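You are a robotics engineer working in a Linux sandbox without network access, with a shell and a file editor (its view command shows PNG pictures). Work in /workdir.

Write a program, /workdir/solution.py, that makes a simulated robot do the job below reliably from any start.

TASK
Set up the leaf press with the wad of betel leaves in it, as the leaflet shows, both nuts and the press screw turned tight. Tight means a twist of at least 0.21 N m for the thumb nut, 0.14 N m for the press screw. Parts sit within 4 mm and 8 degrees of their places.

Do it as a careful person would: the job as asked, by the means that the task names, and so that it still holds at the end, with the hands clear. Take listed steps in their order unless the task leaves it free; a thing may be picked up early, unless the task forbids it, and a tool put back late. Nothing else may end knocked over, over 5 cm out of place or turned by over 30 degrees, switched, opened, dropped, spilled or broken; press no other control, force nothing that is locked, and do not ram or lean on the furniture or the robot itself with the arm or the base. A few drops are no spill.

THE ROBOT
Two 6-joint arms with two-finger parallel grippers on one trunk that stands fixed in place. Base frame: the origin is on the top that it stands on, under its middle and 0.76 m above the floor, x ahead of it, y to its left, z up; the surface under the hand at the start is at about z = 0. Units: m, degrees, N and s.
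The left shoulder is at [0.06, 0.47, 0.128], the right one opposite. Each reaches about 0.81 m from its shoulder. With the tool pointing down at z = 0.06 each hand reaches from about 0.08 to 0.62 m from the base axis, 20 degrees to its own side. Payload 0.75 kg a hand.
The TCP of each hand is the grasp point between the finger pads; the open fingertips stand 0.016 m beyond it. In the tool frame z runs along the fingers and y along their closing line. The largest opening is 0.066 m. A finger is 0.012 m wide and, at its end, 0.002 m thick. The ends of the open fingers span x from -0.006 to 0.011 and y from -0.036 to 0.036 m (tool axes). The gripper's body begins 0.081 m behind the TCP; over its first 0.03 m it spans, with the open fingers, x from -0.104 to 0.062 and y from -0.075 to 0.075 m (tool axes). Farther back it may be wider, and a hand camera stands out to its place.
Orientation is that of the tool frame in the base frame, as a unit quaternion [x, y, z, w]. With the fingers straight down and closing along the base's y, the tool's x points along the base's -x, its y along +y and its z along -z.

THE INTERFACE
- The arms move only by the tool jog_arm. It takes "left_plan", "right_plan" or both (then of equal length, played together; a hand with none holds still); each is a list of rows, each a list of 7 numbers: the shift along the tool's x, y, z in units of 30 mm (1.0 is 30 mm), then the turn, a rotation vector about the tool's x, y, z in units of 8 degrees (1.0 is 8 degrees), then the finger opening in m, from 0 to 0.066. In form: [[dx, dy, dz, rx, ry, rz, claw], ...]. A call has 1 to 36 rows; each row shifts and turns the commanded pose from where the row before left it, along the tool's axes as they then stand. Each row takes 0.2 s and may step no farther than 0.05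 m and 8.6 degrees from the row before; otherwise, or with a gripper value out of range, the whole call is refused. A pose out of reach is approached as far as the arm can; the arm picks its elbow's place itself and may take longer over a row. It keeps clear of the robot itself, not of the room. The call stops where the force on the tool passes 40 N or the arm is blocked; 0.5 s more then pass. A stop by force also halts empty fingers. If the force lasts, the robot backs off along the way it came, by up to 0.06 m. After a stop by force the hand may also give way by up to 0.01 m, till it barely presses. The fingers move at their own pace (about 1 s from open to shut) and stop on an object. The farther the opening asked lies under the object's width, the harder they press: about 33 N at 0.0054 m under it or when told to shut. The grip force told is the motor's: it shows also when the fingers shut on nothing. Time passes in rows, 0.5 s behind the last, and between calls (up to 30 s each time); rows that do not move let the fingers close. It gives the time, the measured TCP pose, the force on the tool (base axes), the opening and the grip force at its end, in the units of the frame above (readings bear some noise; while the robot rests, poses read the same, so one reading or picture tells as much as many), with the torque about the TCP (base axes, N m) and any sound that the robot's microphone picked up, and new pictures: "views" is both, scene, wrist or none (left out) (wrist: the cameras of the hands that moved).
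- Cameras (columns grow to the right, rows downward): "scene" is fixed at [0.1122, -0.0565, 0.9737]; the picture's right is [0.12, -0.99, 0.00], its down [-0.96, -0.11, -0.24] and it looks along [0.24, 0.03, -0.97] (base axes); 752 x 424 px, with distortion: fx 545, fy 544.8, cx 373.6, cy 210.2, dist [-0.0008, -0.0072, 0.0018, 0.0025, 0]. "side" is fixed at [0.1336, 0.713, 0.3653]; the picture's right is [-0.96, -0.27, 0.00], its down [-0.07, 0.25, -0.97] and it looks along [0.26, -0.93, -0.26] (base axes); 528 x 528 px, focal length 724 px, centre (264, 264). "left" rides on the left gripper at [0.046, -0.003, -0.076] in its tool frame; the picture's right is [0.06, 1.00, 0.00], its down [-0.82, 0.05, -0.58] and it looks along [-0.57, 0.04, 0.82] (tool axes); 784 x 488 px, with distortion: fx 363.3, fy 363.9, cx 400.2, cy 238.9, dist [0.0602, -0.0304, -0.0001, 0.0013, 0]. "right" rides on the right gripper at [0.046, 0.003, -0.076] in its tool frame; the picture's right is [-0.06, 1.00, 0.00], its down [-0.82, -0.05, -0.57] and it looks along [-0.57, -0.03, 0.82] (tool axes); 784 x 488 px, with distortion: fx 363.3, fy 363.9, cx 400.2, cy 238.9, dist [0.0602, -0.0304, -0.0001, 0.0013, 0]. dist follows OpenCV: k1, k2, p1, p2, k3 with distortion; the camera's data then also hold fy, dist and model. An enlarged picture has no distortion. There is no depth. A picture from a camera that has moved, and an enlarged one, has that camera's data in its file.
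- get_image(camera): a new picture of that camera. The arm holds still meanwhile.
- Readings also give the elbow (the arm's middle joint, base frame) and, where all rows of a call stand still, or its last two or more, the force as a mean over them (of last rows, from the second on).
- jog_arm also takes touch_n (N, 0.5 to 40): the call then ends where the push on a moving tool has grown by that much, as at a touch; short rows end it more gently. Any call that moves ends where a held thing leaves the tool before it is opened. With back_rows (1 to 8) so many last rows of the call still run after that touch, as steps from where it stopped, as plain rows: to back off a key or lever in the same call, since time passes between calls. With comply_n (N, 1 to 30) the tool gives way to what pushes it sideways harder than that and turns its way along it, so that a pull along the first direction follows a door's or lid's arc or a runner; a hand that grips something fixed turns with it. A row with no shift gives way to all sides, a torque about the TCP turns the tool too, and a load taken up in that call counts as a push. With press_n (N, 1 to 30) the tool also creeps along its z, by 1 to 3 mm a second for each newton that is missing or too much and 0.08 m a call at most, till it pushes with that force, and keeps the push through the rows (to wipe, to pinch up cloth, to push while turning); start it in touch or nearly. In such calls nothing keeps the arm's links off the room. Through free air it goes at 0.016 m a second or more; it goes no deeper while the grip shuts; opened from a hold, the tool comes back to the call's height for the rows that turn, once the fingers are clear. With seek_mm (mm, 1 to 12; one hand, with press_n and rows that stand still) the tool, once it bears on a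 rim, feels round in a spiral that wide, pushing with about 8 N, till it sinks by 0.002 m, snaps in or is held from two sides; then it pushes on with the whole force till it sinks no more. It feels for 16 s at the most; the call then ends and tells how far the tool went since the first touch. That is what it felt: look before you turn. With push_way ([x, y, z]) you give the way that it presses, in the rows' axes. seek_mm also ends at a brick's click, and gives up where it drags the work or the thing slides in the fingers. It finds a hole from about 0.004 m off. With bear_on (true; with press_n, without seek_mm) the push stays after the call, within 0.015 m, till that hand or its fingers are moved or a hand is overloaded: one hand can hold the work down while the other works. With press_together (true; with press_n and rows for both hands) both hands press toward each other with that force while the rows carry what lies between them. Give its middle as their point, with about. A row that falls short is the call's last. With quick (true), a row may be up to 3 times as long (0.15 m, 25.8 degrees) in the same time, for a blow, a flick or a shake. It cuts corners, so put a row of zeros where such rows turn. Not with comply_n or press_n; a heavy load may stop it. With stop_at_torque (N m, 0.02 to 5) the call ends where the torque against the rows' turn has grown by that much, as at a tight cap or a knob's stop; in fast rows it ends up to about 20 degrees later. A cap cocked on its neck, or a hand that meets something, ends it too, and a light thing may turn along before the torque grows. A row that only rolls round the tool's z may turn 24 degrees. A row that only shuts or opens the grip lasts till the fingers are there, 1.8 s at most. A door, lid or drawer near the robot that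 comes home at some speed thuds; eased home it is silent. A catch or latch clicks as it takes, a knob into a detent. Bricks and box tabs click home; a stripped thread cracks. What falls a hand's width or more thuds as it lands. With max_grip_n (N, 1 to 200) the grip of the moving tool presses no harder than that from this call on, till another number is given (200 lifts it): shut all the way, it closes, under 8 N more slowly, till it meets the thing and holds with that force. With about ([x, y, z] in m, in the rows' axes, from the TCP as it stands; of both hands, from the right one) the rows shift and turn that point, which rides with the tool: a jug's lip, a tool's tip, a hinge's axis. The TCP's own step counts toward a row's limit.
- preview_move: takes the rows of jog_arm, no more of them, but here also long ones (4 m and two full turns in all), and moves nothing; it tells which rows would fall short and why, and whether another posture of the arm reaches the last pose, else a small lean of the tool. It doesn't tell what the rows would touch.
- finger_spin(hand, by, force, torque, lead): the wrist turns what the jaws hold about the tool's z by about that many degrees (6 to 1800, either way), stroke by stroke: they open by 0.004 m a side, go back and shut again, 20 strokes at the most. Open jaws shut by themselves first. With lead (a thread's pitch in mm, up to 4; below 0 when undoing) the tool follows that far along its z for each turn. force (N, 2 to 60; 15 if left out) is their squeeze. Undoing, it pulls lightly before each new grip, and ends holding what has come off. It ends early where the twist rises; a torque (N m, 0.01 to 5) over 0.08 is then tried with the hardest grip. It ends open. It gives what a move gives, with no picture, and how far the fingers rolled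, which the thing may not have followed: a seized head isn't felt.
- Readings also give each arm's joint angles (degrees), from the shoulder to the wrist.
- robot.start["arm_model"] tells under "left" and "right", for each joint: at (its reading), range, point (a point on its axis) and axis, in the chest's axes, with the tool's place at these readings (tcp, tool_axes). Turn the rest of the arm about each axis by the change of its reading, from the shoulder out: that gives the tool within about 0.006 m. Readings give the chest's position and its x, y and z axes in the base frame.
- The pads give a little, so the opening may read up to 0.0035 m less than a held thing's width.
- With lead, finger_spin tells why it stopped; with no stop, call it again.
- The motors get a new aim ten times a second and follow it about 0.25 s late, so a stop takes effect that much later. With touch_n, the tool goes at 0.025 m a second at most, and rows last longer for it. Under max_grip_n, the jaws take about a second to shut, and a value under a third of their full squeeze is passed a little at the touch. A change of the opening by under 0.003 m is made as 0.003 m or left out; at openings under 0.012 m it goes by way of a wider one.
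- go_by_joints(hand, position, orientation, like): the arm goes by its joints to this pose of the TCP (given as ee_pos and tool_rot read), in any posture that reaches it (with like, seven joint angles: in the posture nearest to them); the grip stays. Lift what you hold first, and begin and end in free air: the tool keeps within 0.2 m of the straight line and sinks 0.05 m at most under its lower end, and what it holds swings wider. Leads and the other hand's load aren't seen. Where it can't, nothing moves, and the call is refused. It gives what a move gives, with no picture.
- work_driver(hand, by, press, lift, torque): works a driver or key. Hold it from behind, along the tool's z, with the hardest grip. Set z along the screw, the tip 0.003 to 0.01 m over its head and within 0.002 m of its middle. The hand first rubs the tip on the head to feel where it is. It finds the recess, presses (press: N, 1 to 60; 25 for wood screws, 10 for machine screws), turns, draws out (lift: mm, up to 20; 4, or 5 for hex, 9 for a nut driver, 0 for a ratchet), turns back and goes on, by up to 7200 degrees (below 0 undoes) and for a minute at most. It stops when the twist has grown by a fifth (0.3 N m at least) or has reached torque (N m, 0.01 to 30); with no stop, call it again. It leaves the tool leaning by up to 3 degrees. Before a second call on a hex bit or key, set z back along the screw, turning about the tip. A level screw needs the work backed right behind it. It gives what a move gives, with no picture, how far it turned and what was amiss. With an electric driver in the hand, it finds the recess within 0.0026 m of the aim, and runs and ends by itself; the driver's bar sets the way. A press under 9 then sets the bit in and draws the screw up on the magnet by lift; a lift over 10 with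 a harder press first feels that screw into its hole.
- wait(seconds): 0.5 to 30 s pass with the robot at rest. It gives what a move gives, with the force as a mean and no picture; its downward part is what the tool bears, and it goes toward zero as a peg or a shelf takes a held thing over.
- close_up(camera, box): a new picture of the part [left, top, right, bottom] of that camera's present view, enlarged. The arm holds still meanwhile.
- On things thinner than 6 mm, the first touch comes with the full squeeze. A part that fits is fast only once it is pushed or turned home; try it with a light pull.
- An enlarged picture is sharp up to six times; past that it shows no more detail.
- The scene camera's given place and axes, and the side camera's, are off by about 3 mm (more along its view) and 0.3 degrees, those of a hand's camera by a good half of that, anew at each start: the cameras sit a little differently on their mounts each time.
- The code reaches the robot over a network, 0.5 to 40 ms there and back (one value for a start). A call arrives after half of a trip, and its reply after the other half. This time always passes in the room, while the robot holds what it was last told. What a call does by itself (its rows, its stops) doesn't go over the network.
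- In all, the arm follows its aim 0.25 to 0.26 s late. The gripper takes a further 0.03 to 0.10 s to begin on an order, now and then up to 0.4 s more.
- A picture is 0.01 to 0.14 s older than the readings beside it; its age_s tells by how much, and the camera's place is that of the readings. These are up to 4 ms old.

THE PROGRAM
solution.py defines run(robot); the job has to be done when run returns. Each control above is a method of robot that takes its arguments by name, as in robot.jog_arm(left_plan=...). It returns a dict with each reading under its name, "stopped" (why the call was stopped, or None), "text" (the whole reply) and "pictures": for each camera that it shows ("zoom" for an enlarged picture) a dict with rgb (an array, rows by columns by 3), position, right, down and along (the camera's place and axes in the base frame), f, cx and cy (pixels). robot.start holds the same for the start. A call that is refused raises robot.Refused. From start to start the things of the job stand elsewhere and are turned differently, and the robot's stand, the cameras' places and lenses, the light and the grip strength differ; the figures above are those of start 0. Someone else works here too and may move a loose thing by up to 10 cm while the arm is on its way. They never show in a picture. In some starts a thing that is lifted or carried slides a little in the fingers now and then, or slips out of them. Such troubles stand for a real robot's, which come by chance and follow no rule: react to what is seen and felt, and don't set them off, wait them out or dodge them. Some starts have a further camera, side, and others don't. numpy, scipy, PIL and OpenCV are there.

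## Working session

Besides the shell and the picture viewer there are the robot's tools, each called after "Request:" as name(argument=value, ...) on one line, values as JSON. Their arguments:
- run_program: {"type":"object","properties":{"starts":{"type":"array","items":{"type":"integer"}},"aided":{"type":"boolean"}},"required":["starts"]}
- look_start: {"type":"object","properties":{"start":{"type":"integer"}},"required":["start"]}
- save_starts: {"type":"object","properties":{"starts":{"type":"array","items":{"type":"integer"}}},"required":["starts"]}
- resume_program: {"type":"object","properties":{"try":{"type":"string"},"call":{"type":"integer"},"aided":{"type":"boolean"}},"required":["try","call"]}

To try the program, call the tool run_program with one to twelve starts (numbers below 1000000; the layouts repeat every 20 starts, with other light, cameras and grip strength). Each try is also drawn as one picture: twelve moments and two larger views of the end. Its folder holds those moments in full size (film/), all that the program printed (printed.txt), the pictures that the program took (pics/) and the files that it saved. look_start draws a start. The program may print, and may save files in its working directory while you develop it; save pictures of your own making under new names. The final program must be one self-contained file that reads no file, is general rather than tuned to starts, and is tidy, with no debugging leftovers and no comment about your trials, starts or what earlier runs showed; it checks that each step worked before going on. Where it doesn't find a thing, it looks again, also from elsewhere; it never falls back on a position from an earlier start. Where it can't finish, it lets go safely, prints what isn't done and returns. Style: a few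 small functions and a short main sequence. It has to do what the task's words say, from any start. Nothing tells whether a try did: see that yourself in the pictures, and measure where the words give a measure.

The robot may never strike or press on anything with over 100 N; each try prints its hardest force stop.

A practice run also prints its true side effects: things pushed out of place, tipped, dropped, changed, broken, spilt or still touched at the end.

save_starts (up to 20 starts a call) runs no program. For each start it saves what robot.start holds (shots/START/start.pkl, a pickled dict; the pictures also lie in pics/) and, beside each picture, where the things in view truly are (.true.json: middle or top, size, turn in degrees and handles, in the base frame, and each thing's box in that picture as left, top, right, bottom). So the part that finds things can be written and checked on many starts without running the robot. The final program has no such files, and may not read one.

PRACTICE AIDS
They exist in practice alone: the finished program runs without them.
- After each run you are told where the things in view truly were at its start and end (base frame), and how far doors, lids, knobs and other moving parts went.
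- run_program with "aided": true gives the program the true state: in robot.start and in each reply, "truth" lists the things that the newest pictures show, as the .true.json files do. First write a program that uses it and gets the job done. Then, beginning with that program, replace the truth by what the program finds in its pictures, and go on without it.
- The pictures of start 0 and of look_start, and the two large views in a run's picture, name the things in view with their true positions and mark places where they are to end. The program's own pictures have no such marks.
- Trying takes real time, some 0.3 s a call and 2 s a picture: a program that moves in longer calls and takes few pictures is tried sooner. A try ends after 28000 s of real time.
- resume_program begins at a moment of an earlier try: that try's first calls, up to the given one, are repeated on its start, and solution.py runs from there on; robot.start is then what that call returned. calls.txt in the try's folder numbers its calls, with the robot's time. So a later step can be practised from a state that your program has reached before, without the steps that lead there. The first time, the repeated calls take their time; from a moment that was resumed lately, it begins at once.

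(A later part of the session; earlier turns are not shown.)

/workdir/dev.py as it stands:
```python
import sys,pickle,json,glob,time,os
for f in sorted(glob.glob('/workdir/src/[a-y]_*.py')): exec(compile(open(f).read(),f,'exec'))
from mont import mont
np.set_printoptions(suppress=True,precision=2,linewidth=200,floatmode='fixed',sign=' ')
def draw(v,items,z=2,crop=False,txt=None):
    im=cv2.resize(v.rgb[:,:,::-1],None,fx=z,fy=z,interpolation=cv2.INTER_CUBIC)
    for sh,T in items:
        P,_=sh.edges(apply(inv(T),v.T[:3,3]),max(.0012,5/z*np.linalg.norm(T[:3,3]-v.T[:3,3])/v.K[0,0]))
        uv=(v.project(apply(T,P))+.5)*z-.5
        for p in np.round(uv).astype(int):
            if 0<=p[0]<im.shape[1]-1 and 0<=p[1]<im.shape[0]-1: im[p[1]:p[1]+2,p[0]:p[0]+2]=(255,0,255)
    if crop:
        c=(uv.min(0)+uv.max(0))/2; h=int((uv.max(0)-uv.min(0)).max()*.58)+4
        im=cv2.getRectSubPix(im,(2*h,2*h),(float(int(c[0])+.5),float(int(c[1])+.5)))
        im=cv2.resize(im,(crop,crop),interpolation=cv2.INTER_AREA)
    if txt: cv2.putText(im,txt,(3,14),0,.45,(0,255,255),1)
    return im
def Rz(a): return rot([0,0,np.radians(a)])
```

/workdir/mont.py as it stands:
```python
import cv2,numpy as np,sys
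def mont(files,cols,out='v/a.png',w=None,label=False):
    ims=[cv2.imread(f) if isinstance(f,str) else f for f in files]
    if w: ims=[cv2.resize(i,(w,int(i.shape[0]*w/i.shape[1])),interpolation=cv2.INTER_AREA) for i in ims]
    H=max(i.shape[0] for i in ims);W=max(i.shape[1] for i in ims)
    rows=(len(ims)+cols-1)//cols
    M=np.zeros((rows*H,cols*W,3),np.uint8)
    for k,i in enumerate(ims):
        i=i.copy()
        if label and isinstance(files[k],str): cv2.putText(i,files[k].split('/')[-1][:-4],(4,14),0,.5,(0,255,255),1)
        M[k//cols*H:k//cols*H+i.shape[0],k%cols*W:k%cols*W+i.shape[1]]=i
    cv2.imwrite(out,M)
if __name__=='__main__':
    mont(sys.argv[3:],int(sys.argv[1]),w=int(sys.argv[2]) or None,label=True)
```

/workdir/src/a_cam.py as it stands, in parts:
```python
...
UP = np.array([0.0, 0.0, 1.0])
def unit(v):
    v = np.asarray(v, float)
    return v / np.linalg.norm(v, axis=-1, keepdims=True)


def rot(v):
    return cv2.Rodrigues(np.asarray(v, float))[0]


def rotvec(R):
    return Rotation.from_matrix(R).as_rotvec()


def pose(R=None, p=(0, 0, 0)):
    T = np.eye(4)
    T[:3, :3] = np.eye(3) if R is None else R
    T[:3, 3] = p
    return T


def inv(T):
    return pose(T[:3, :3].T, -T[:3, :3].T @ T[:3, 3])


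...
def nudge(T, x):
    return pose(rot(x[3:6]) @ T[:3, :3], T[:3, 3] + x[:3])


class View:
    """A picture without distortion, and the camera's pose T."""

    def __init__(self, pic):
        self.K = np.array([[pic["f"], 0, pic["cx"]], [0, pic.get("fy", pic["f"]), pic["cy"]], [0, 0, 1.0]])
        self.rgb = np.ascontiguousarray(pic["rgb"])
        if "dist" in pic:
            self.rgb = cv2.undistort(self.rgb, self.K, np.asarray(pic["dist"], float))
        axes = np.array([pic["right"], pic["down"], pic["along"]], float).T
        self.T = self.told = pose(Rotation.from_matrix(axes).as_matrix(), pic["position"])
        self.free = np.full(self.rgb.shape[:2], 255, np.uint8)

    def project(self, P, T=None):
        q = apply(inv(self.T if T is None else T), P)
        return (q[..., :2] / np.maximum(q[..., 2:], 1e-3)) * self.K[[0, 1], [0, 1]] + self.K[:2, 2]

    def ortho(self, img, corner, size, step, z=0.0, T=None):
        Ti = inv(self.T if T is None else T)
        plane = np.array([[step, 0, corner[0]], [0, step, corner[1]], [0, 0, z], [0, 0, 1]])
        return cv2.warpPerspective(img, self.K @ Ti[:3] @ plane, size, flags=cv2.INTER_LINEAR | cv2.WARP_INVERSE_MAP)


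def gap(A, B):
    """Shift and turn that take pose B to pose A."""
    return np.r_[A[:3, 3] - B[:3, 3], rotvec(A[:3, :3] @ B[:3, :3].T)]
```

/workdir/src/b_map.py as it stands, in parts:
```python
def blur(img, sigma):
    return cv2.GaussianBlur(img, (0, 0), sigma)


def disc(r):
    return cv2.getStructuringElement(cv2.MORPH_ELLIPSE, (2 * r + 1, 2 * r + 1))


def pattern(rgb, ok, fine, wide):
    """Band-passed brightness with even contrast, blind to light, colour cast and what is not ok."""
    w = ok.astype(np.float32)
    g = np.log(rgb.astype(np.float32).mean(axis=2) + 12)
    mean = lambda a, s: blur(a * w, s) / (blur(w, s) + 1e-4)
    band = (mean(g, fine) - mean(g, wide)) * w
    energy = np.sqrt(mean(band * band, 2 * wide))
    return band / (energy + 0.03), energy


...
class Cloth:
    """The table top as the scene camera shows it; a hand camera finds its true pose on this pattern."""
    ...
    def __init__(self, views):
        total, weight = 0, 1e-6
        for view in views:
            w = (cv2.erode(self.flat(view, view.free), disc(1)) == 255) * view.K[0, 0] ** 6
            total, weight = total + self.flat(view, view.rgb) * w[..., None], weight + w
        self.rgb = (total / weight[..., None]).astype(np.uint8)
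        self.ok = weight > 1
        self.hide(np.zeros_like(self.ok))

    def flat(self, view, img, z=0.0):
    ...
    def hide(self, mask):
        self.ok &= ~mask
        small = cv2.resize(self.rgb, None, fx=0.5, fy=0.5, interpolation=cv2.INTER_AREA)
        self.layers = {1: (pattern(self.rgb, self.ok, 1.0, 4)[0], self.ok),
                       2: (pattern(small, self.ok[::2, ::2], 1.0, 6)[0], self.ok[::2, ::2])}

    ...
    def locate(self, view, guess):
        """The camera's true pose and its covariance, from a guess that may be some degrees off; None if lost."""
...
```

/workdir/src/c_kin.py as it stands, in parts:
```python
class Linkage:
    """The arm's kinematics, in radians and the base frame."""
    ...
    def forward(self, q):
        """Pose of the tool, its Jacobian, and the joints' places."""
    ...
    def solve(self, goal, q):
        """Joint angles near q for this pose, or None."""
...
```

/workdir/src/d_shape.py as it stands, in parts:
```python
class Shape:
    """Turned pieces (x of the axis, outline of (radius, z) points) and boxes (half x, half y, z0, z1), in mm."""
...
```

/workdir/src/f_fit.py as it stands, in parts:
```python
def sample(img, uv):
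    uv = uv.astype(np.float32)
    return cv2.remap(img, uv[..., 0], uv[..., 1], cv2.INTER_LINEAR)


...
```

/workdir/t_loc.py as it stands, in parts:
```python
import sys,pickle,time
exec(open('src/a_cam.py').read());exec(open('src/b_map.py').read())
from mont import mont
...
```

View /workdir/v/a.png

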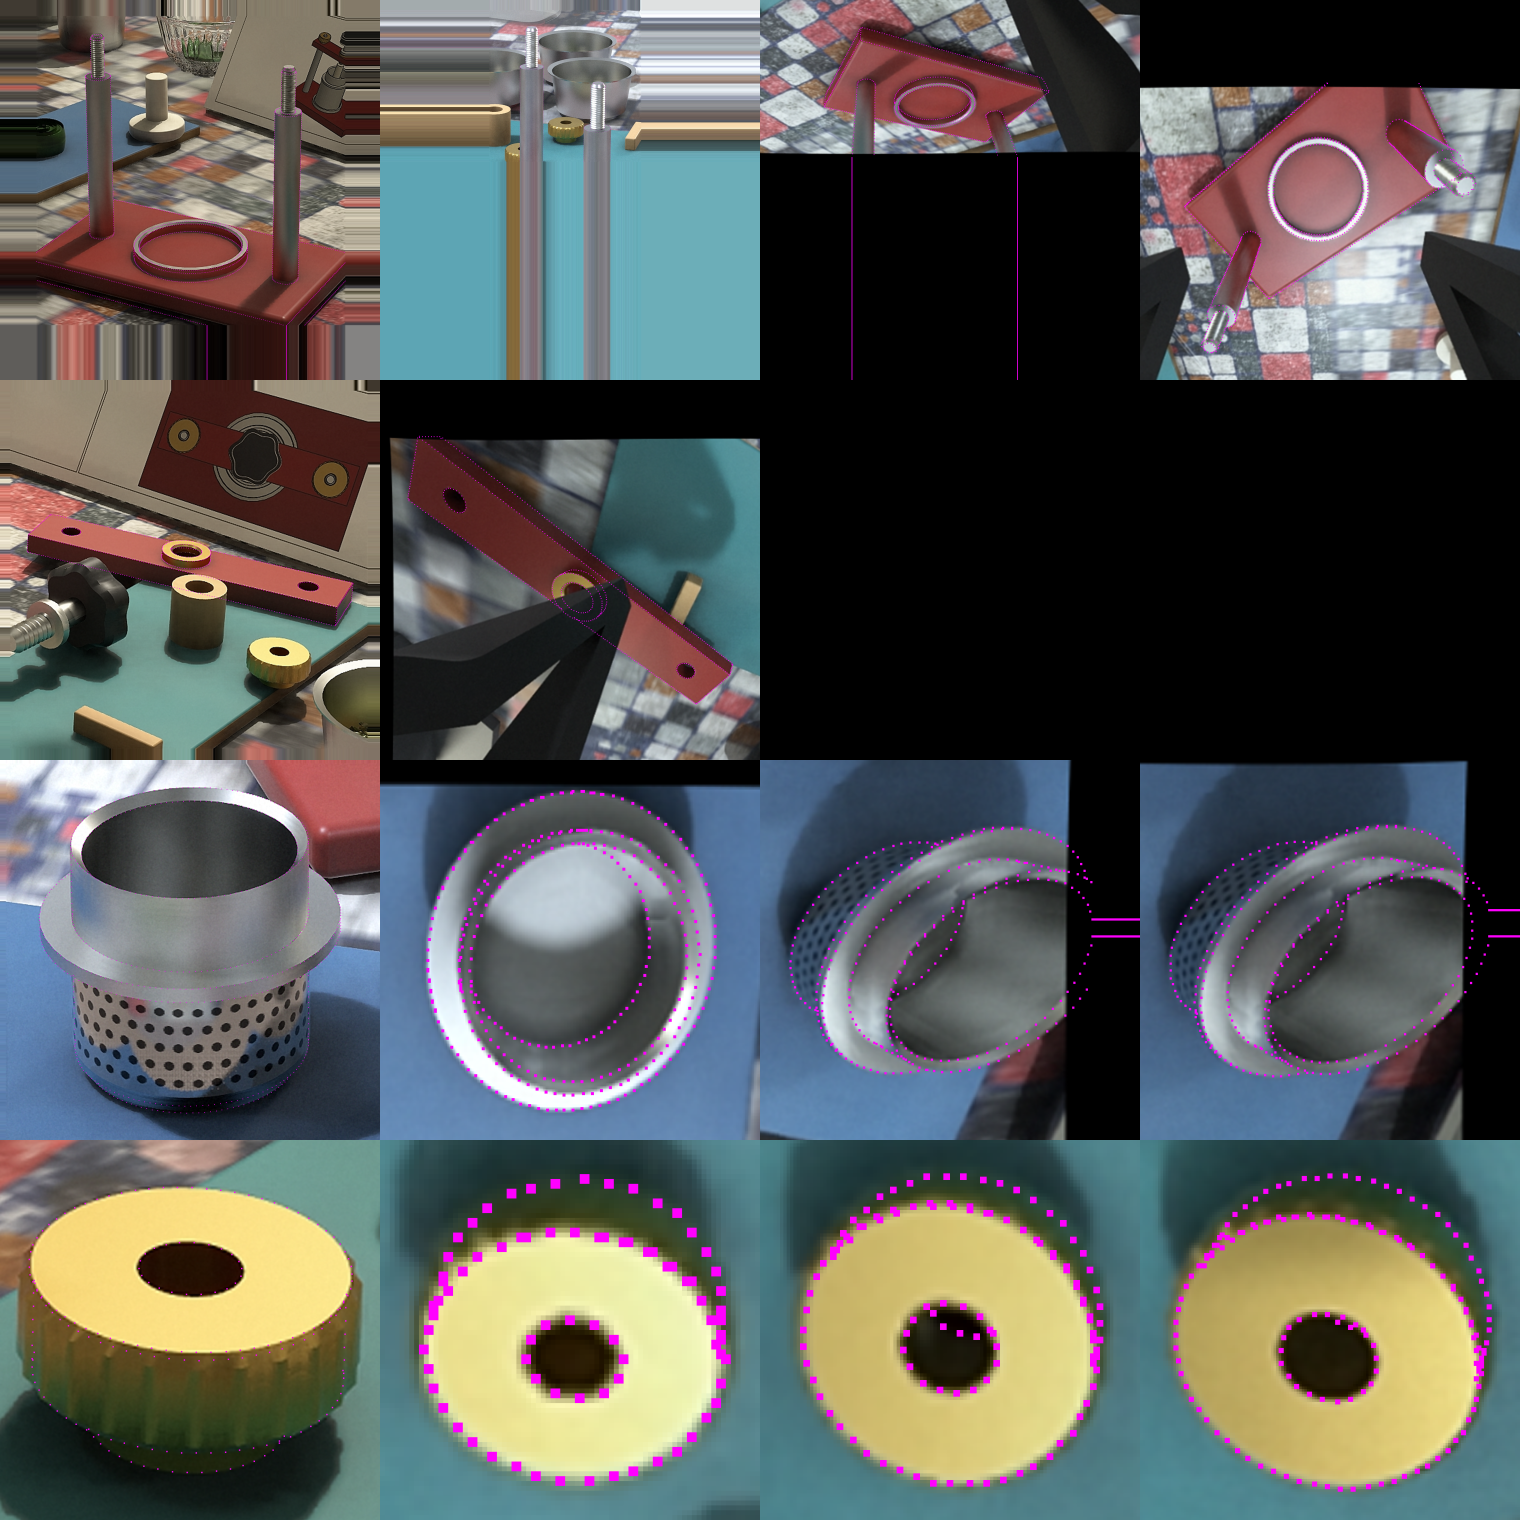

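```bash
cd /workdir; cat > t_fin.py <<'E'
from dev import *
items=[] # (view in tool frame, width, group)
def tv(d,h):
    v=View(d['pictures'][h]); Tt=pose(Rotation.from_quat(d[h+'_tool_rot']).as_matrix(),d[h+'_ee_pos']); v.T=inv(Tt)@v.T; return v
nom={'left':[],'right':[]}
for s in range(20):
    d=pickle.load(open(f'shots/{s}/start.pkl','rb'))
    for k,h in enumerate(('left','right')):
        v=tv(d,h); nom[h].append(v.T); items.append((v,d[h+'_grip_width'],2*s+k))
for h in nom: print(h,np.array([np.r_[T[:3,3]*1e3,np.degrees(rotvec(T[:3,:3]))] for T in nom[h]])[:6])
print([ (int(i[0].K[0,0]),i[0].rgb.shape[:2],i[1]) for i in items[::2]])
L=pickle.load(open('runs/004_start0/log.pkl','rb'))+pickle.load(open('runs/005_start0/log.pkl','rb'))
ex=[]
for d in L:
    for k,h in enumerate(('left','right')):
        if h in d.get('pictures',{}) and d[h+'_grip_width']<.06 and d['tag']!='hy': ex.append((tv(d,h),d[h+'_grip_width'],k)); print(h,d[h+'_grip_width'])
pickle.dump(items+ex,open('v/fin.pkl','wb'))
out=[]
for v,w,g in [items[0],items[1],items[7]]+ex[:3]:
    im=(255*(v.rgb[:,:,::-1]/255.)**.55).astype(np.uint8).copy()
    for s in (1,-1):
        for P in ([.006,s*w/2,.016],[-.006,s*w/2,.016],[0,s*w/2,0]):
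            cv2.circle(im,tuple(np.round(v.project(np.array(P))).astype(int)),2,(0,0,255),-1)
    out.append(im)
mont(out,2)
E
python3 t_fin.py
```

```text
left [[ 46.23  -3.05 -75.62 -28.08 -26.42  83.65]
 [ 46.65  -2.77 -75.31 -28.07 -26.43  83.56]
 [ 46.43  -2.81 -75.50 -28.15 -26.39  83.62]
 [ 46.14  -2.66 -75.61 -28.05 -26.41  83.54]
 [ 46.13  -3.30 -75.33 -28.07 -26.41  83.53]
 [ 46.20  -2.71 -75.61 -28.03 -26.49  83.59]]
right [[ 47.56   2.87 -75.98 -26.76 -28.52  90.34]
 [ 44.93   3.23 -76.13 -26.92 -28.44  90.22]
 [ 46.34   3.56 -75.92 -27.04 -28.56  90.32]
 [ 46.40   1.45 -76.08 -26.79 -28.50  90.19]
 [ 47.77   2.88 -75.79 -26.87 -28.67  90.13]
 [ 46.55   1.80 -75.99 -26.70 -28.60  90.21]]
[(363, (488, 784), 0.066), (363, (488, 784), 0.066), (363, (488, 784), 0.0659), (363, (488, 784), 0.0659), (363, (488, 784), 0.0659), (363, (488, 784), 0.066), (363, (488, 784), 0.066), (363, (488, 784), 0.0661), (363, (488, 784), 0.0661), (363, (488, 784), 0.066), (363, (488, 784), 0.066), (363, (488, 784), 0.066), (363, (488, 784), 0.0659), (363, (488, 784), 0.0661), (363, (488, 784), 0.0661), (363, (488, 784), 0.066), (363, (488, 784), 0.066), (363, (488, 784), 0.066), (363, (488, 784), 0.066), (363, (488, 784), 0.066)]
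right 0.03
right 0.0
left 0.03
```

View /workdir/v/a.png

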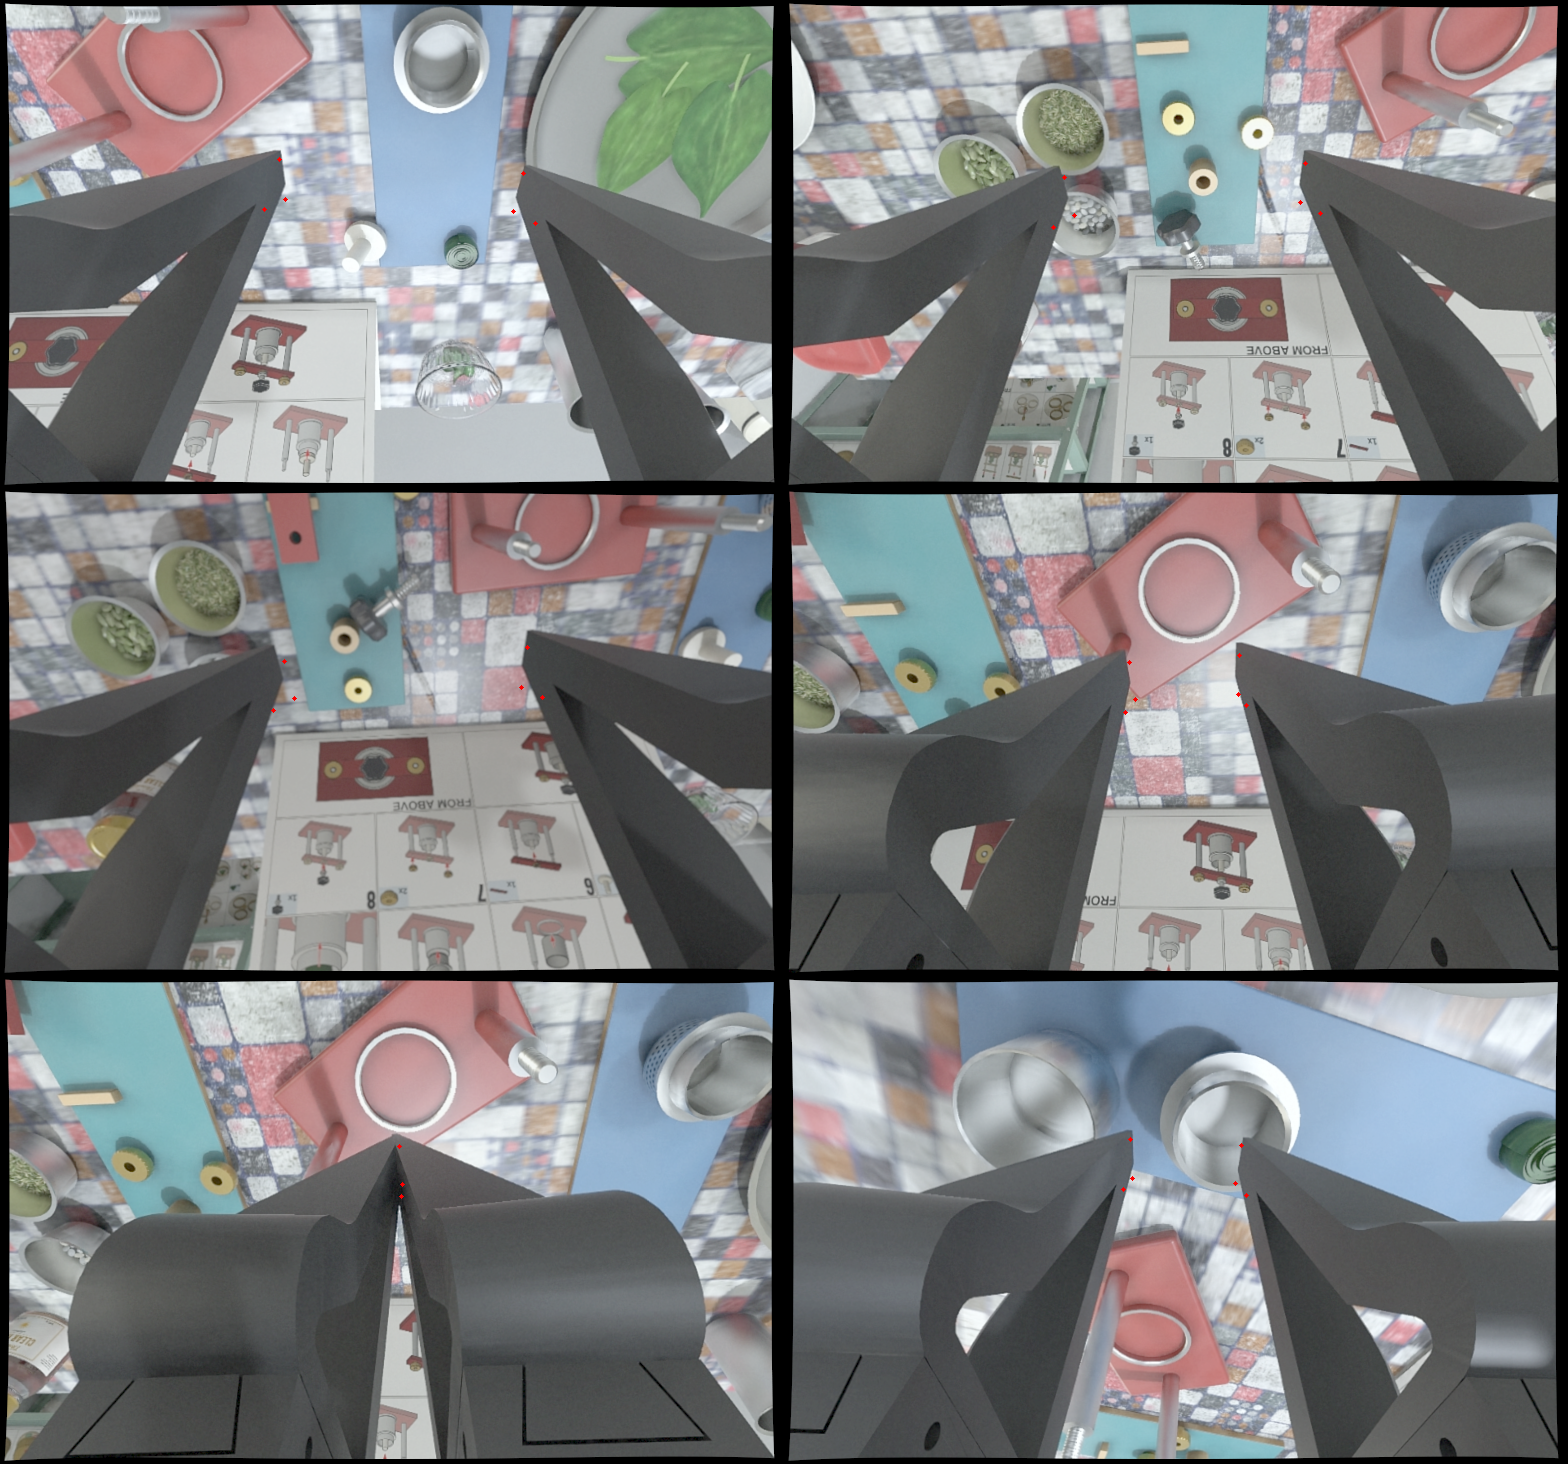

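```bash
cd /workdir; cat > t_fin2.py <<'E'
from dev import *
items=pickle.load(open('v/fin.pkl','rb'))
items=[i for i in items if i[1]>0.01]
G=40
# params mm: xa,xb,ztip,ytip, cx,cy (z=-25), dx,dy (z=14), ex,ey (z=-15)
p0=np.array([8.5,-2.5,16,0.0, -17,2.5, 9,2.5, 19,15.])
def lines(p,w,s):
    xa,xb,zt,yt,cx,cy,dx,dy,ex,ey=p
    Ls=np.array([[(xa-1,yt,zt),(xb+1,yt,zt)],[(xb,yt,zt),(cx,cy,-25)],[(dx,dy,14),(ex,ey,-15)]])/1e3
    Ls[:,:,1]=(Ls[:,:,1]+w/2)*s
    return Ls
def cam(v,x): return nudge(v.T,x)
def marks(v,T,p,w,reach):
    out=[]; g=blur(v.rgb.astype(np.float32).mean(2),.7)
    for s in (1,-1):
        ctr=v.project(np.array([.003,s*(w/2+.004),.004]),T)
        for k,(a,b) in enumerate(lines(p,w,s)):
            f=np.linspace(.12,.88 if k==0 else 1,5 if k==0 else 14)[:,None]; uv=v.project(a+(b-a)*f,T); d=unit(uv[-1]-uv[0]); n=np.array([d[1],-d[0]])
            if n@(uv[0]-ctr)<0:n=-n
            t=np.arange(-reach,reach+.1,.25); pr=sample(g,uv[:,None]+n*t[:,None]); dd=np.log(pr[:,4:]+5)-np.log(pr[:,:-4]+5); j=dd.argmax(1)
            lin=pr[:,4:]-pr[:,:-4]
            for i in range(len(uv)):
                lo=max(0,j[i]-4); jj=lo+lin[i,lo:j[i]+8].argmax()
                if dd[i,j[i]]>.2: out.append((s,k,*(uv[i]+n*t[jj+2])))
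    return np.array(out)
X=np.zeros((G,6)); p=p0.copy()
for reach in (14,8,4,3):
    Ms=[marks(v,cam(v,X[g]),p,w,reach) for v,w,g in items]
    def res1(p,x,it,M):
        v,w,g=it; T=cam(v,x); r=[]
        for s in (1,-1):
            uv=v.project(lines(p,w,s),T)
            m=M[M[:,0]==s]; a=uv[m[:,1].astype(int),0]; d=unit(uv[m[:,1].astype(int),1]-a); e=m[:,2:]-a
            r.append(d[:,0]*e[:,1]-d[:,1]*e[:,0])
        return np.concatenate(r)
    sd=np.array([.0015]*3+[.003]*3)
    from scipy.sparse import lil_matrix
    def res(z):
        p=z[:10];X=z[10:].reshape(G,6)
        return np.concatenate([res1(p,X[it[2]],it,M)/.5 for it,M in zip(items,Ms)]+[(X/sd).ravel(),(p-p0)/5])
    z=np.r_[p,X.ravel()]; n=len(res(z)); S=lil_matrix((n,len(z)),dtype=int); S[:,:10]=1; i=0
    for it,M in zip(items,Ms): S[i:i+len(M),10+6*it[2]:16+6*it[2]]=1; i+=len(M)
    for j in range(6*G): S[i+j,10+j]=1
    r=least_squares(res,z,jac_sparsity=S,loss='soft_l1',f_scale=2,x_scale=np.r_[np.ones(10),np.tile(sd,G)],max_nfev=30); p=r.x[:10];X=r.x[10:].reshape(G,6)
    print(p,np.median(abs(r.fun[:i]))*.5)
k=np.array([1e3]*3+[57.3]*3)
for h in (0,1): print(X[h::2].mean(0)*k,X[h::2].std(0)*k,np.array([cam(it[0],X[it[2]])[:3,3] for it in items[h:40:2]]).mean(0)*1e3,np.array([cam(it[0],X[it[2]])[:3,3] for it in items[h:40:2]]).std(0)*1e3)
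print(X[:8]*k)
E
python3 t_fin2.py
```

```text
[  8.50  -1.61  16.79  -0.07 -16.96   4.17   8.64   3.72  14.81  16.30] 0.2608433067996021
[  8.50  -1.66  16.85  -0.06 -16.69   4.06   8.48   4.48  14.62  15.80] 0.1915496752120771
[  8.50  -1.72  16.88  -0.03 -16.63   4.04   8.54   4.21  14.57  15.91] 0.19626158138644456
[  8.50  -1.70  16.89  -0.04 -16.70   4.08   8.53   4.24  14.59  15.83] 0.21375349908241503
[ 0.23 -0.14 -0.09 -0.12  0.01 -0.09] [ 1.23  1.04  1.55  0.10  0.10  0.16] [ 46.71  -2.91 -75.59] [ 1.27  1.06  1.56]
[-0.32  0.19  0.17  0.07 -0.02  0.06] [ 1.56  1.37  1.39  0.10  0.07  0.10] [ 45.98   3.13 -75.82] [ 1.18  1.02  1.33]
[[ 0.56 -0.65 -0.38 -0.11 -0.10 -0.25]
 [-1.17  0.96  0.33  0.01  0.02  0.16]
 [-1.69 -1.10 -0.59 -0.18 -0.05  0.17]
 [ 2.49  0.78 -0.79  0.06 -0.04 -0.00]
 [ 0.60 -1.04  0.41 -0.03  0.03  0.01]
 [-1.80 -0.54  3.06  0.25  0.01 -0.03]
 [ 0.49  0.91  0.33 -0.11  0.03 -0.08]
 [-2.93  1.09  2.21 -0.06 -0.08  0.02]]
```

```bash
cd /workdir; python3 - <<'E'
s=open('src/a_cam.py').read()
s=s.replace('''        if "dist" in pic:
            self.rgb = cv2.undistort(self.rgb, self.K, np.asarray(pic["dist"], float))
''','''        self.free = np.full(self.rgb.shape[:2], 255, np.uint8)
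        if "dist" in pic:
            self.rgb, self.free = (cv2.undistort(a, self.K, np.asarray(pic["dist"], float)) for a in (self.rgb, self.free))
        self.free = cv2.erode(self.free, disc(3), borderValue=0)
''').replace('''pic["position"])
        self.free = np.full(self.rgb.shape[:2], 255, np.uint8)
''','''pic["position"])
''')
s=s.replace('''class View:''','''def blur(img, sigma):
    return cv2.GaussianBlur(img, (0, 0), sigma)


def disc(r):
    return cv2.getStructuringElement(cv2.MORPH_ELLIPSE, (2 * r + 1, 2 * r + 1))


class View:''')
s=s.replace('''    def ortho(''','''    def cover(self, P, margin, T=None):
        """Takes the convex outline of these points out of the usable part of the picture."""
        hull = cv2.convexHull(np.clip(self.project(P, T), -9000, 9000).astype(np.int32))
        cv2.fillConvexPoly(self.free, hull, 0)
        cv2.polylines(self.free, [hull], True, 0, max(1, int(2 * margin)))

    def ortho(''')
open('src/a_cam.py','w').write(s)
s=open('src/b_map.py').read()
s=s[s.index('def pattern'):]
s=s.replace('''        self.hide(np.zeros_like(self.ok))
''','''        self.hide(self.plain())

    def plain(self):
        """Where large things without the pattern lie: boards, plates, the leaflet, the arms."""
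        rough = pattern(self.rgb, self.ok, 0.8, 2)[1]
        calm = cv2.morphologyEx((rough < 0.3 * np.median(rough[self.ok])).astype(np.uint8), cv2.MORPH_OPEN, disc(2))
        mask = np.zeros_like(calm)
        for outline in cv2.findContours(calm, cv2.RETR_EXTERNAL, cv2.CHAIN_APPROX_SIMPLE)[0]:
            if cv2.contourArea(outline) > 500:
                cv2.drawContours(mask, [outline], -1, 1, -1)
        return cv2.dilate(cv2.morphologyEx(mask, cv2.MORPH_CLOSE, disc(20)), disc(10)) > 0
''')
open('src/b_map.py','w').write(s)
E
cat > src/e_parts.py <<'E'
POST_X = 62.0
POST = [(0, 14), (7.2, 14), (7.2, 118), (4, 118), (4, 141.7), (2.8, 143), (0, 143)]
SHAPES = {
    "frame": Shape([(0, [(34, 14), (34, 19.8), (30.7, 19.8), (30.4, 14)]), (POST_X, POST), (-POST_X, POST)], [(85, 48, 0.5, 13.2)]),
    "beaker": Shape([(0, [(0, 0), (27.5, 0), (29, 1.5), (29, 52), (27.3, 51.2), (27.3, 2), (0, 2)])]),
    "basket": Shape([(0, [(0, 0), (22, 0), (24.3, 3), (24.3, 30), (31, 30), (31, 33), (24.3, 33), (24.3, 49), (22.1, 47), (22.1, 2), (0, 2)])]),
    "wad": Shape([(0, [(0, 0), (16, 0), (15.5, 17.5), (0, 17.5)])]),
    "piston": Shape([(0, [(0, 0), (19, 0), (20.4, 1), (20.4, 8.8), (8, 12), (8, 44.3), (0, 44.3)])]),
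    "crossbar": Shape([(0, [(12, 11), (12, 14), (7.6, 14)]), (POST_X, [(4.8, 11)]), (-POST_X, [(4.8, 11)])], [(80, 15, 0, 11)]),
    "nut": Shape([(0, [(4.2, 0), (8, 0), (8, 4.6), (13.6, 4.6), (13.1, 14), (4.2, 14)])]),
    "screw": Shape([(0, [(0, 0), (4, 0), (6, 3), (6, 24), (11, 24), (11, 28), (6, 28), (6, 46), (20, 46), (20, 62), (0, 62)])]),
}


class Fingers:
    """The outlines of the two finger ends in the tool frame."""
    LINES = np.array([[(7.5, 0, 16.9), (-0.7, 0, 16.9)], [(-1.7, 0, 16.9), (-16.7, 4.1, -25)], [(8.5, 4.2, 14), (14.6, 15.8, -15)]]) / 1000
    WEDGE = np.array([(-1.7, 0, 17), (8.5, 0, 17), (8.5, 3, 17), (-21, 5, -36), (27, 5, -36), (19, 24, -36), (-21, 24, -36)]) / 1000
    ROOT = np.array([(x, y, z) for x in (-22, 30) for y in (5, 26) for z in (-42, -66)]) / 1000

    def __init__(self, opening):
        self.both = lambda P: [(P + (0, opening / 2, 0)) * (1, side, 1) for side in (1, -1)]

    def edges(self, eye, spacing):
        lines = np.vstack(self.both(self.LINES))
        a, b = np.repeat(lines, 14, axis=0).transpose(1, 0, 2)
        return a + (b - a) * np.tile(np.linspace(0.1, 1, 14), len(lines))[:, None], unit(b - a)
E
cat > src/g_arm.py <<'E'
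DOWN = np.diag([-1.0, 1.0, -1.0])
OPEN = 0.066


class Arm:
    """One arm. Poses are true ones in the cloth's frame; the joints' own errors are learnt from the hand's pictures."""

    def __init__(self, robot, side):
        self.robot, self.side, self.cloth = robot, side, None
        self.links = Linkage(robot.start, side)
        self.bias, self.doubt = np.zeros(6), np.eye(6) * 0.05 ** 2
        self.q, self.claw = self.links.zero, OPEN
        self.take(robot.start)
        self.aim, self.seen_at = self.read, self.q
        self.eye = self.calibrate(View(robot.start["pictures"][side]))

    def take(self, reply):
        get = lambda key: reply[f"{self.side}_{key}"]
        self.read = pose(Rotation.from_quat(get("tool_rot")).as_matrix(), get("ee_pos"))
        told = np.radians(get("joint angles"))[self.links.used]
        T, J, _ = self.links.forward(told)
        weigh = np.array([1, 1, 1, 0.1, 0.1, 0.1])[:, None]
        self.q = told + np.linalg.solve((J * weigh ** 2).T @ J + 1e-5 * np.eye(6), (J * weigh ** 2).T @ gap(self.read, T))
        self.width, self.force, self.reply = get("grip_width"), np.array(get("ft_force")), reply
        return reply

    @property
    def tool(self):
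        return self.links.forward(self.q + self.bias)[0]

    def calibrate(self, view):
        """The camera's pose on the hand, from the fingers in its picture."""
        view.T = inv(self.read) @ view.told
        fingers = Fingers(self.width)
        tries = [fit(fingers, pose(p=(x, y, 0)), [view], [0.002] * 3 + [0.003] * 3, (0.001, 0.0005, 0.0003, 0.0002), about=np.eye(4))
                 for x in (-0.003, 0, 0.003) for y in (-0.002, 0, 0.002)]
        return inv(max(tries, key=lambda t: t[1])[0]) @ view.T

    def mask_fingers(self, view):
        fingers = Fingers(self.width)
        for piece in fingers.both(Fingers.WEDGE) + fingers.both(Fingers.ROOT):
            view.cover(piece, 3 * view.K[0, 0] / 363, self.eye)

    def look(self, held=None):
        """A picture of the hand's camera, placed by the cloth in it; the arm learns where it truly is."""
        view = View(self.robot.get_image(camera=self.side)["pictures"][self.side])
        self.mask_fingers(view)
        self.doubt += np.eye(6) * (0.0005 + 0.012 * np.abs(self.q - self.seen_at).max()) ** 2
        self.seen_at = self.q
        tool, J, _ = self.links.forward(self.q + self.bias)
        guess, clear = tool @ self.eye, view.free.copy()
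        if held is not None:
            view.cover(held, 6, self.eye)
        found = self.cloth.locate(view, guess)
        view.free, view.placed = clear, found is not None
        if found:
            J[:3] += np.cross(J[3:].T, guess[:3, 3] - tool[:3, 3]).T
            for _ in range(3):
                gain = self.doubt @ J.T @ np.linalg.inv(J @ self.doubt @ J.T + found[1])
                start = self.bias if _ == 0 else start
                self.bias = start + gain @ (gap(found[0], self.tool @ self.eye) + J @ (self.bias - start))
            self.doubt -= gain @ J @ self.doubt
        view.T = self.tool @ self.eye
        return view

    def zoom(self, point, radius):
        """An enlarged picture round a point, from where the camera stands."""
        view = View(self.robot.start["pictures"][self.side])
        view.T = self.tool @ self.eye
        near = close_up(self.robot, self.side, view, point, radius)
        if near:
            near.T = view.T
            self.mask_fingers(near)
        return near

    def rows_to(self, aim, step=0.03, turn=8.0):
        move = gap(aim, self.aim)
        n = max(1, int(np.ceil(max(np.linalg.norm(move[:3]) / step, np.degrees(np.linalg.norm(move[3:])) / turn))))
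        rows = []
        for i in range(n):
            R = rot(move[3:] * i / n) @ self.aim[:3, :3]
            rows.append([*(R.T @ move[:3] / n / 0.03), *(np.degrees(R.T @ move[3:]) / n / 8), self.claw])
        self.aim = aim
        return rows

    def play(self, rows, **options):
        """Runs the rows; False where the robot stopped them."""
        for i in range(0, len(rows), 36):
            plan = [[float(v) for v in row] for row in rows[i:i + 36]]
            if self.take(self.robot.jog_arm(**{self.side + "_plan": plan}, **options))["stopped"]:
                self.aim = self.read
                return False
        return True

    def still(self, n):
        return [[0] * 6 + [self.claw]] * n

    def joints(self, goal):
        """The readings that the joints have when the tool is truly at goal."""
        q = self.links.solve(goal, self.q + self.bias)
        if q is None:
            raise Trouble("a pose is out of reach")
        return q - self.bias

    def move(self, goal, step=0.03, rest=1):
        return self.play(self.rows_to(self.links.forward(self.joints(goal))[0], step) + self.still(rest))


class Trouble(Exception):
    pass


def close_up(robot, camera, view, point, radius):
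    middle = view.project(np.asarray(point, float))
    half = view.K[0, 0] * radius / np.linalg.norm(view.T[:3, 3] - point)
    size = np.array(view.rgb.shape[1::-1])
    half = np.minimum(max(half, size[1] / 12) * size / size[1], size / 2)
    if np.any(middle < 0) or np.any(middle > size):
        return None
    middle = np.clip(middle, half, size - half)
    box = [int(v) for v in (*(middle - half), *(middle + half))]
    return View(robot.close_up(camera=camera, box=box)["pictures"]["zoom"])


def downward(yaw, p):
    """The tool pointing down; at yaw 0 its camera looks along the base's x."""
    return pose(rot(UP * yaw) @ DOWN, p)
E
cat > build.sh <<'E'
#!/bin/bash
# usage: build.sh main.py  -> solution.py
cd /workdir; for f in src/[a-y]_*.py "$@"; do cat $f; echo; echo; done > solution.py; python3 -m py_compile solution.py
E
chmod +x build.sh; mkdir -p exp; cat > exp/collect.py <<'E'
import pickle
def run(robot):
    L,R=Arm(robot,'left'),Arm(robot,'right')
    out={'start':robot.start,'hand':[]}
    for a,s in ((L,1),(R,-1)):
        a.move(pose(a.tool[:3,:3],[*a.tool[:2,3],.27])); a.move(downward(0,[.25,s*.47,.27]))
    r=robot.get_image(camera='scene'); sc=View(r['pictures']['scene'])
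    truth=list(r['truth'])
    zs=[close_up(robot,'scene',sc,np.array([x,y,0]),.135) for x in (.2,.42) for y in (-.22,0,.22)]
    zs=[z for z in zs if z]
    out['scene']=[sc]+zs; out['truth']=truth
    L.cloth=R.cloth=Cloth([sc]+zs)
    for a,s,names in ((L,1,('juice beaker','strainer basket','betel leaf wad','piston','leaf press frame')),(R,-1,('crossbar','thumb nut','press screw'))):
        for t in truth:
            if t['name'] in names:
                c=np.array(t['centre']); yaw=0 if t['name']!='crossbar' else np.radians((t['yaw']+90)%180-90)
                a.move(downward(yaw,[*(c[:2]-.05*np.array([np.cos(yaw),np.sin(yaw)])),.185]),rest=2)
                v=a.look(); z=a.zoom(c,.1 if t['name'] in('crossbar','leaf press frame') else .06)
                out['hand'].append((t,a.side,v,z,a.q,a.bias.copy(),a.eye))
        a.move(downward(0,[.25,s*.47,.27]))
    def strip(o):
        if isinstance(o,View): return ('view',{k:v for k,v in o.__dict__.items() if k!='slopes'})
        if isinstance(o,(list,tuple)): return [strip(x) for x in o]
        return o
    pickle.dump({k:strip(v) for k,v in out.items()},open('data.pkl','wb'))
E
./build.sh exp/collect.py
cat > t_mask.py <<'E'
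from dev import *
class Fake:
    def __init__(s,st): s.start=st
L=pickle.load(open('runs/005_start0/log.pkl','rb'))
zs=[View(d['pictures']['zoom']) for d in L if d['tag']=='zoom']
sc=[View(d['pictures']['scene']) for d in L if d['tag']=='scene'][0]
cl=Cloth([sc]+zs); m=cl.rgb[:,:,::-1].copy(); m[~cl.ok]//=3
rb=Fake(L[0]); a=Arm(rb,'left'); a.cloth=cl; print(a.eye[:3,3]*1e3,Arm(rb,'right').eye[:3,3]*1e3); out=[]; E=[]
for d in L:
    if d['tag'] in('hy','grip'):
        a.take(d); rb.get_image=lambda camera:d
        t0=a.tool; v=a.look(); E.append(gap(a.tool,t0)[:3]*1e3)
        if len(out)<4:
            im=v.rgb[:,:,::-1].copy(); im[v.free<255,2]+=70
            for p,gd in zip(*v.dbg[:2]): cv2.circle(im,tuple(int(a) for a in p),3,(0,255,0) if gd else (0,0,255),-1)
            out.append(im)
print(np.array(E)[:8],np.array(E)[8:].std(0),np.degrees(a.bias))
mont(out,2); o=cv2.imread('v/a.png'); cv2.imwrite('v/a.png',np.hstack([o,cv2.resize(m,(680,976))])[::,::]); cv2.imwrite('v/a.png',cv2.resize(cv2.imread('v/a.png'),None,fx=.7,fy=.7,interpolation=cv2.INTER_AREA))
E
python3 t_mask.py
```

```text
[ 46.68  -3.27 -76.05] [ 46.47   3.62 -75.71]
[[-5.66  8.08  0.08]
 [ 0.02 -0.01  0.23]
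 [ 0.02  0.16  0.15]
 [-0.78  2.52 -1.31]
 [-0.22 -1.81 -0.04]
 [-0.62 -0.47  0.11]
 [ 0.19  0.05 -0.46]
 [-0.10 -0.24  0.24]] [ 0.27  0.22  0.37] [-0.87 -0.73  1.26  1.68  1.46 -4.28]
```

View /workdir/v/a.png

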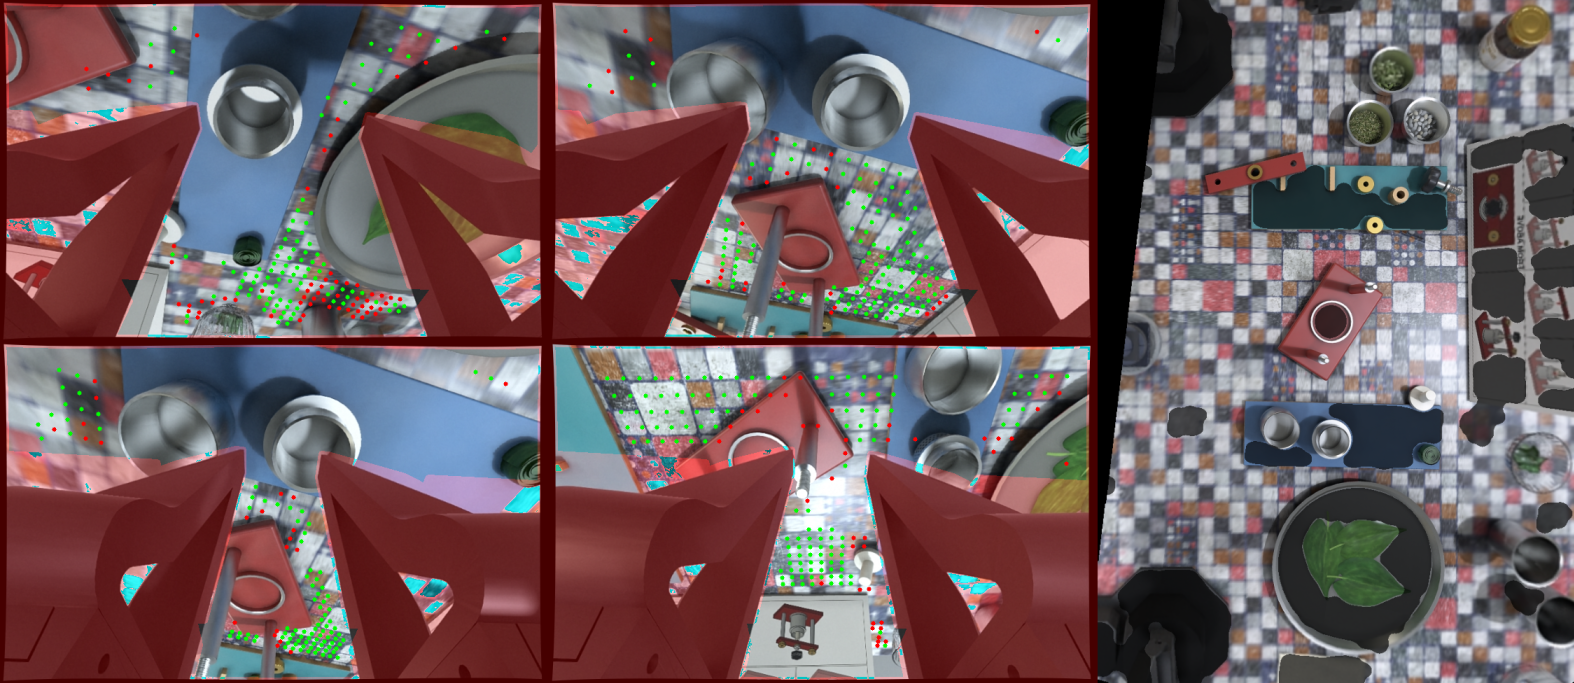

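```bash
cd /workdir; sed -i 's/(27, 5, -36), (19, 24, -36)/(19, 5, -36), (19, 24, -36)/' src/e_parts.py; ./build.sh exp/collect.py
```

```text
(no output)
```

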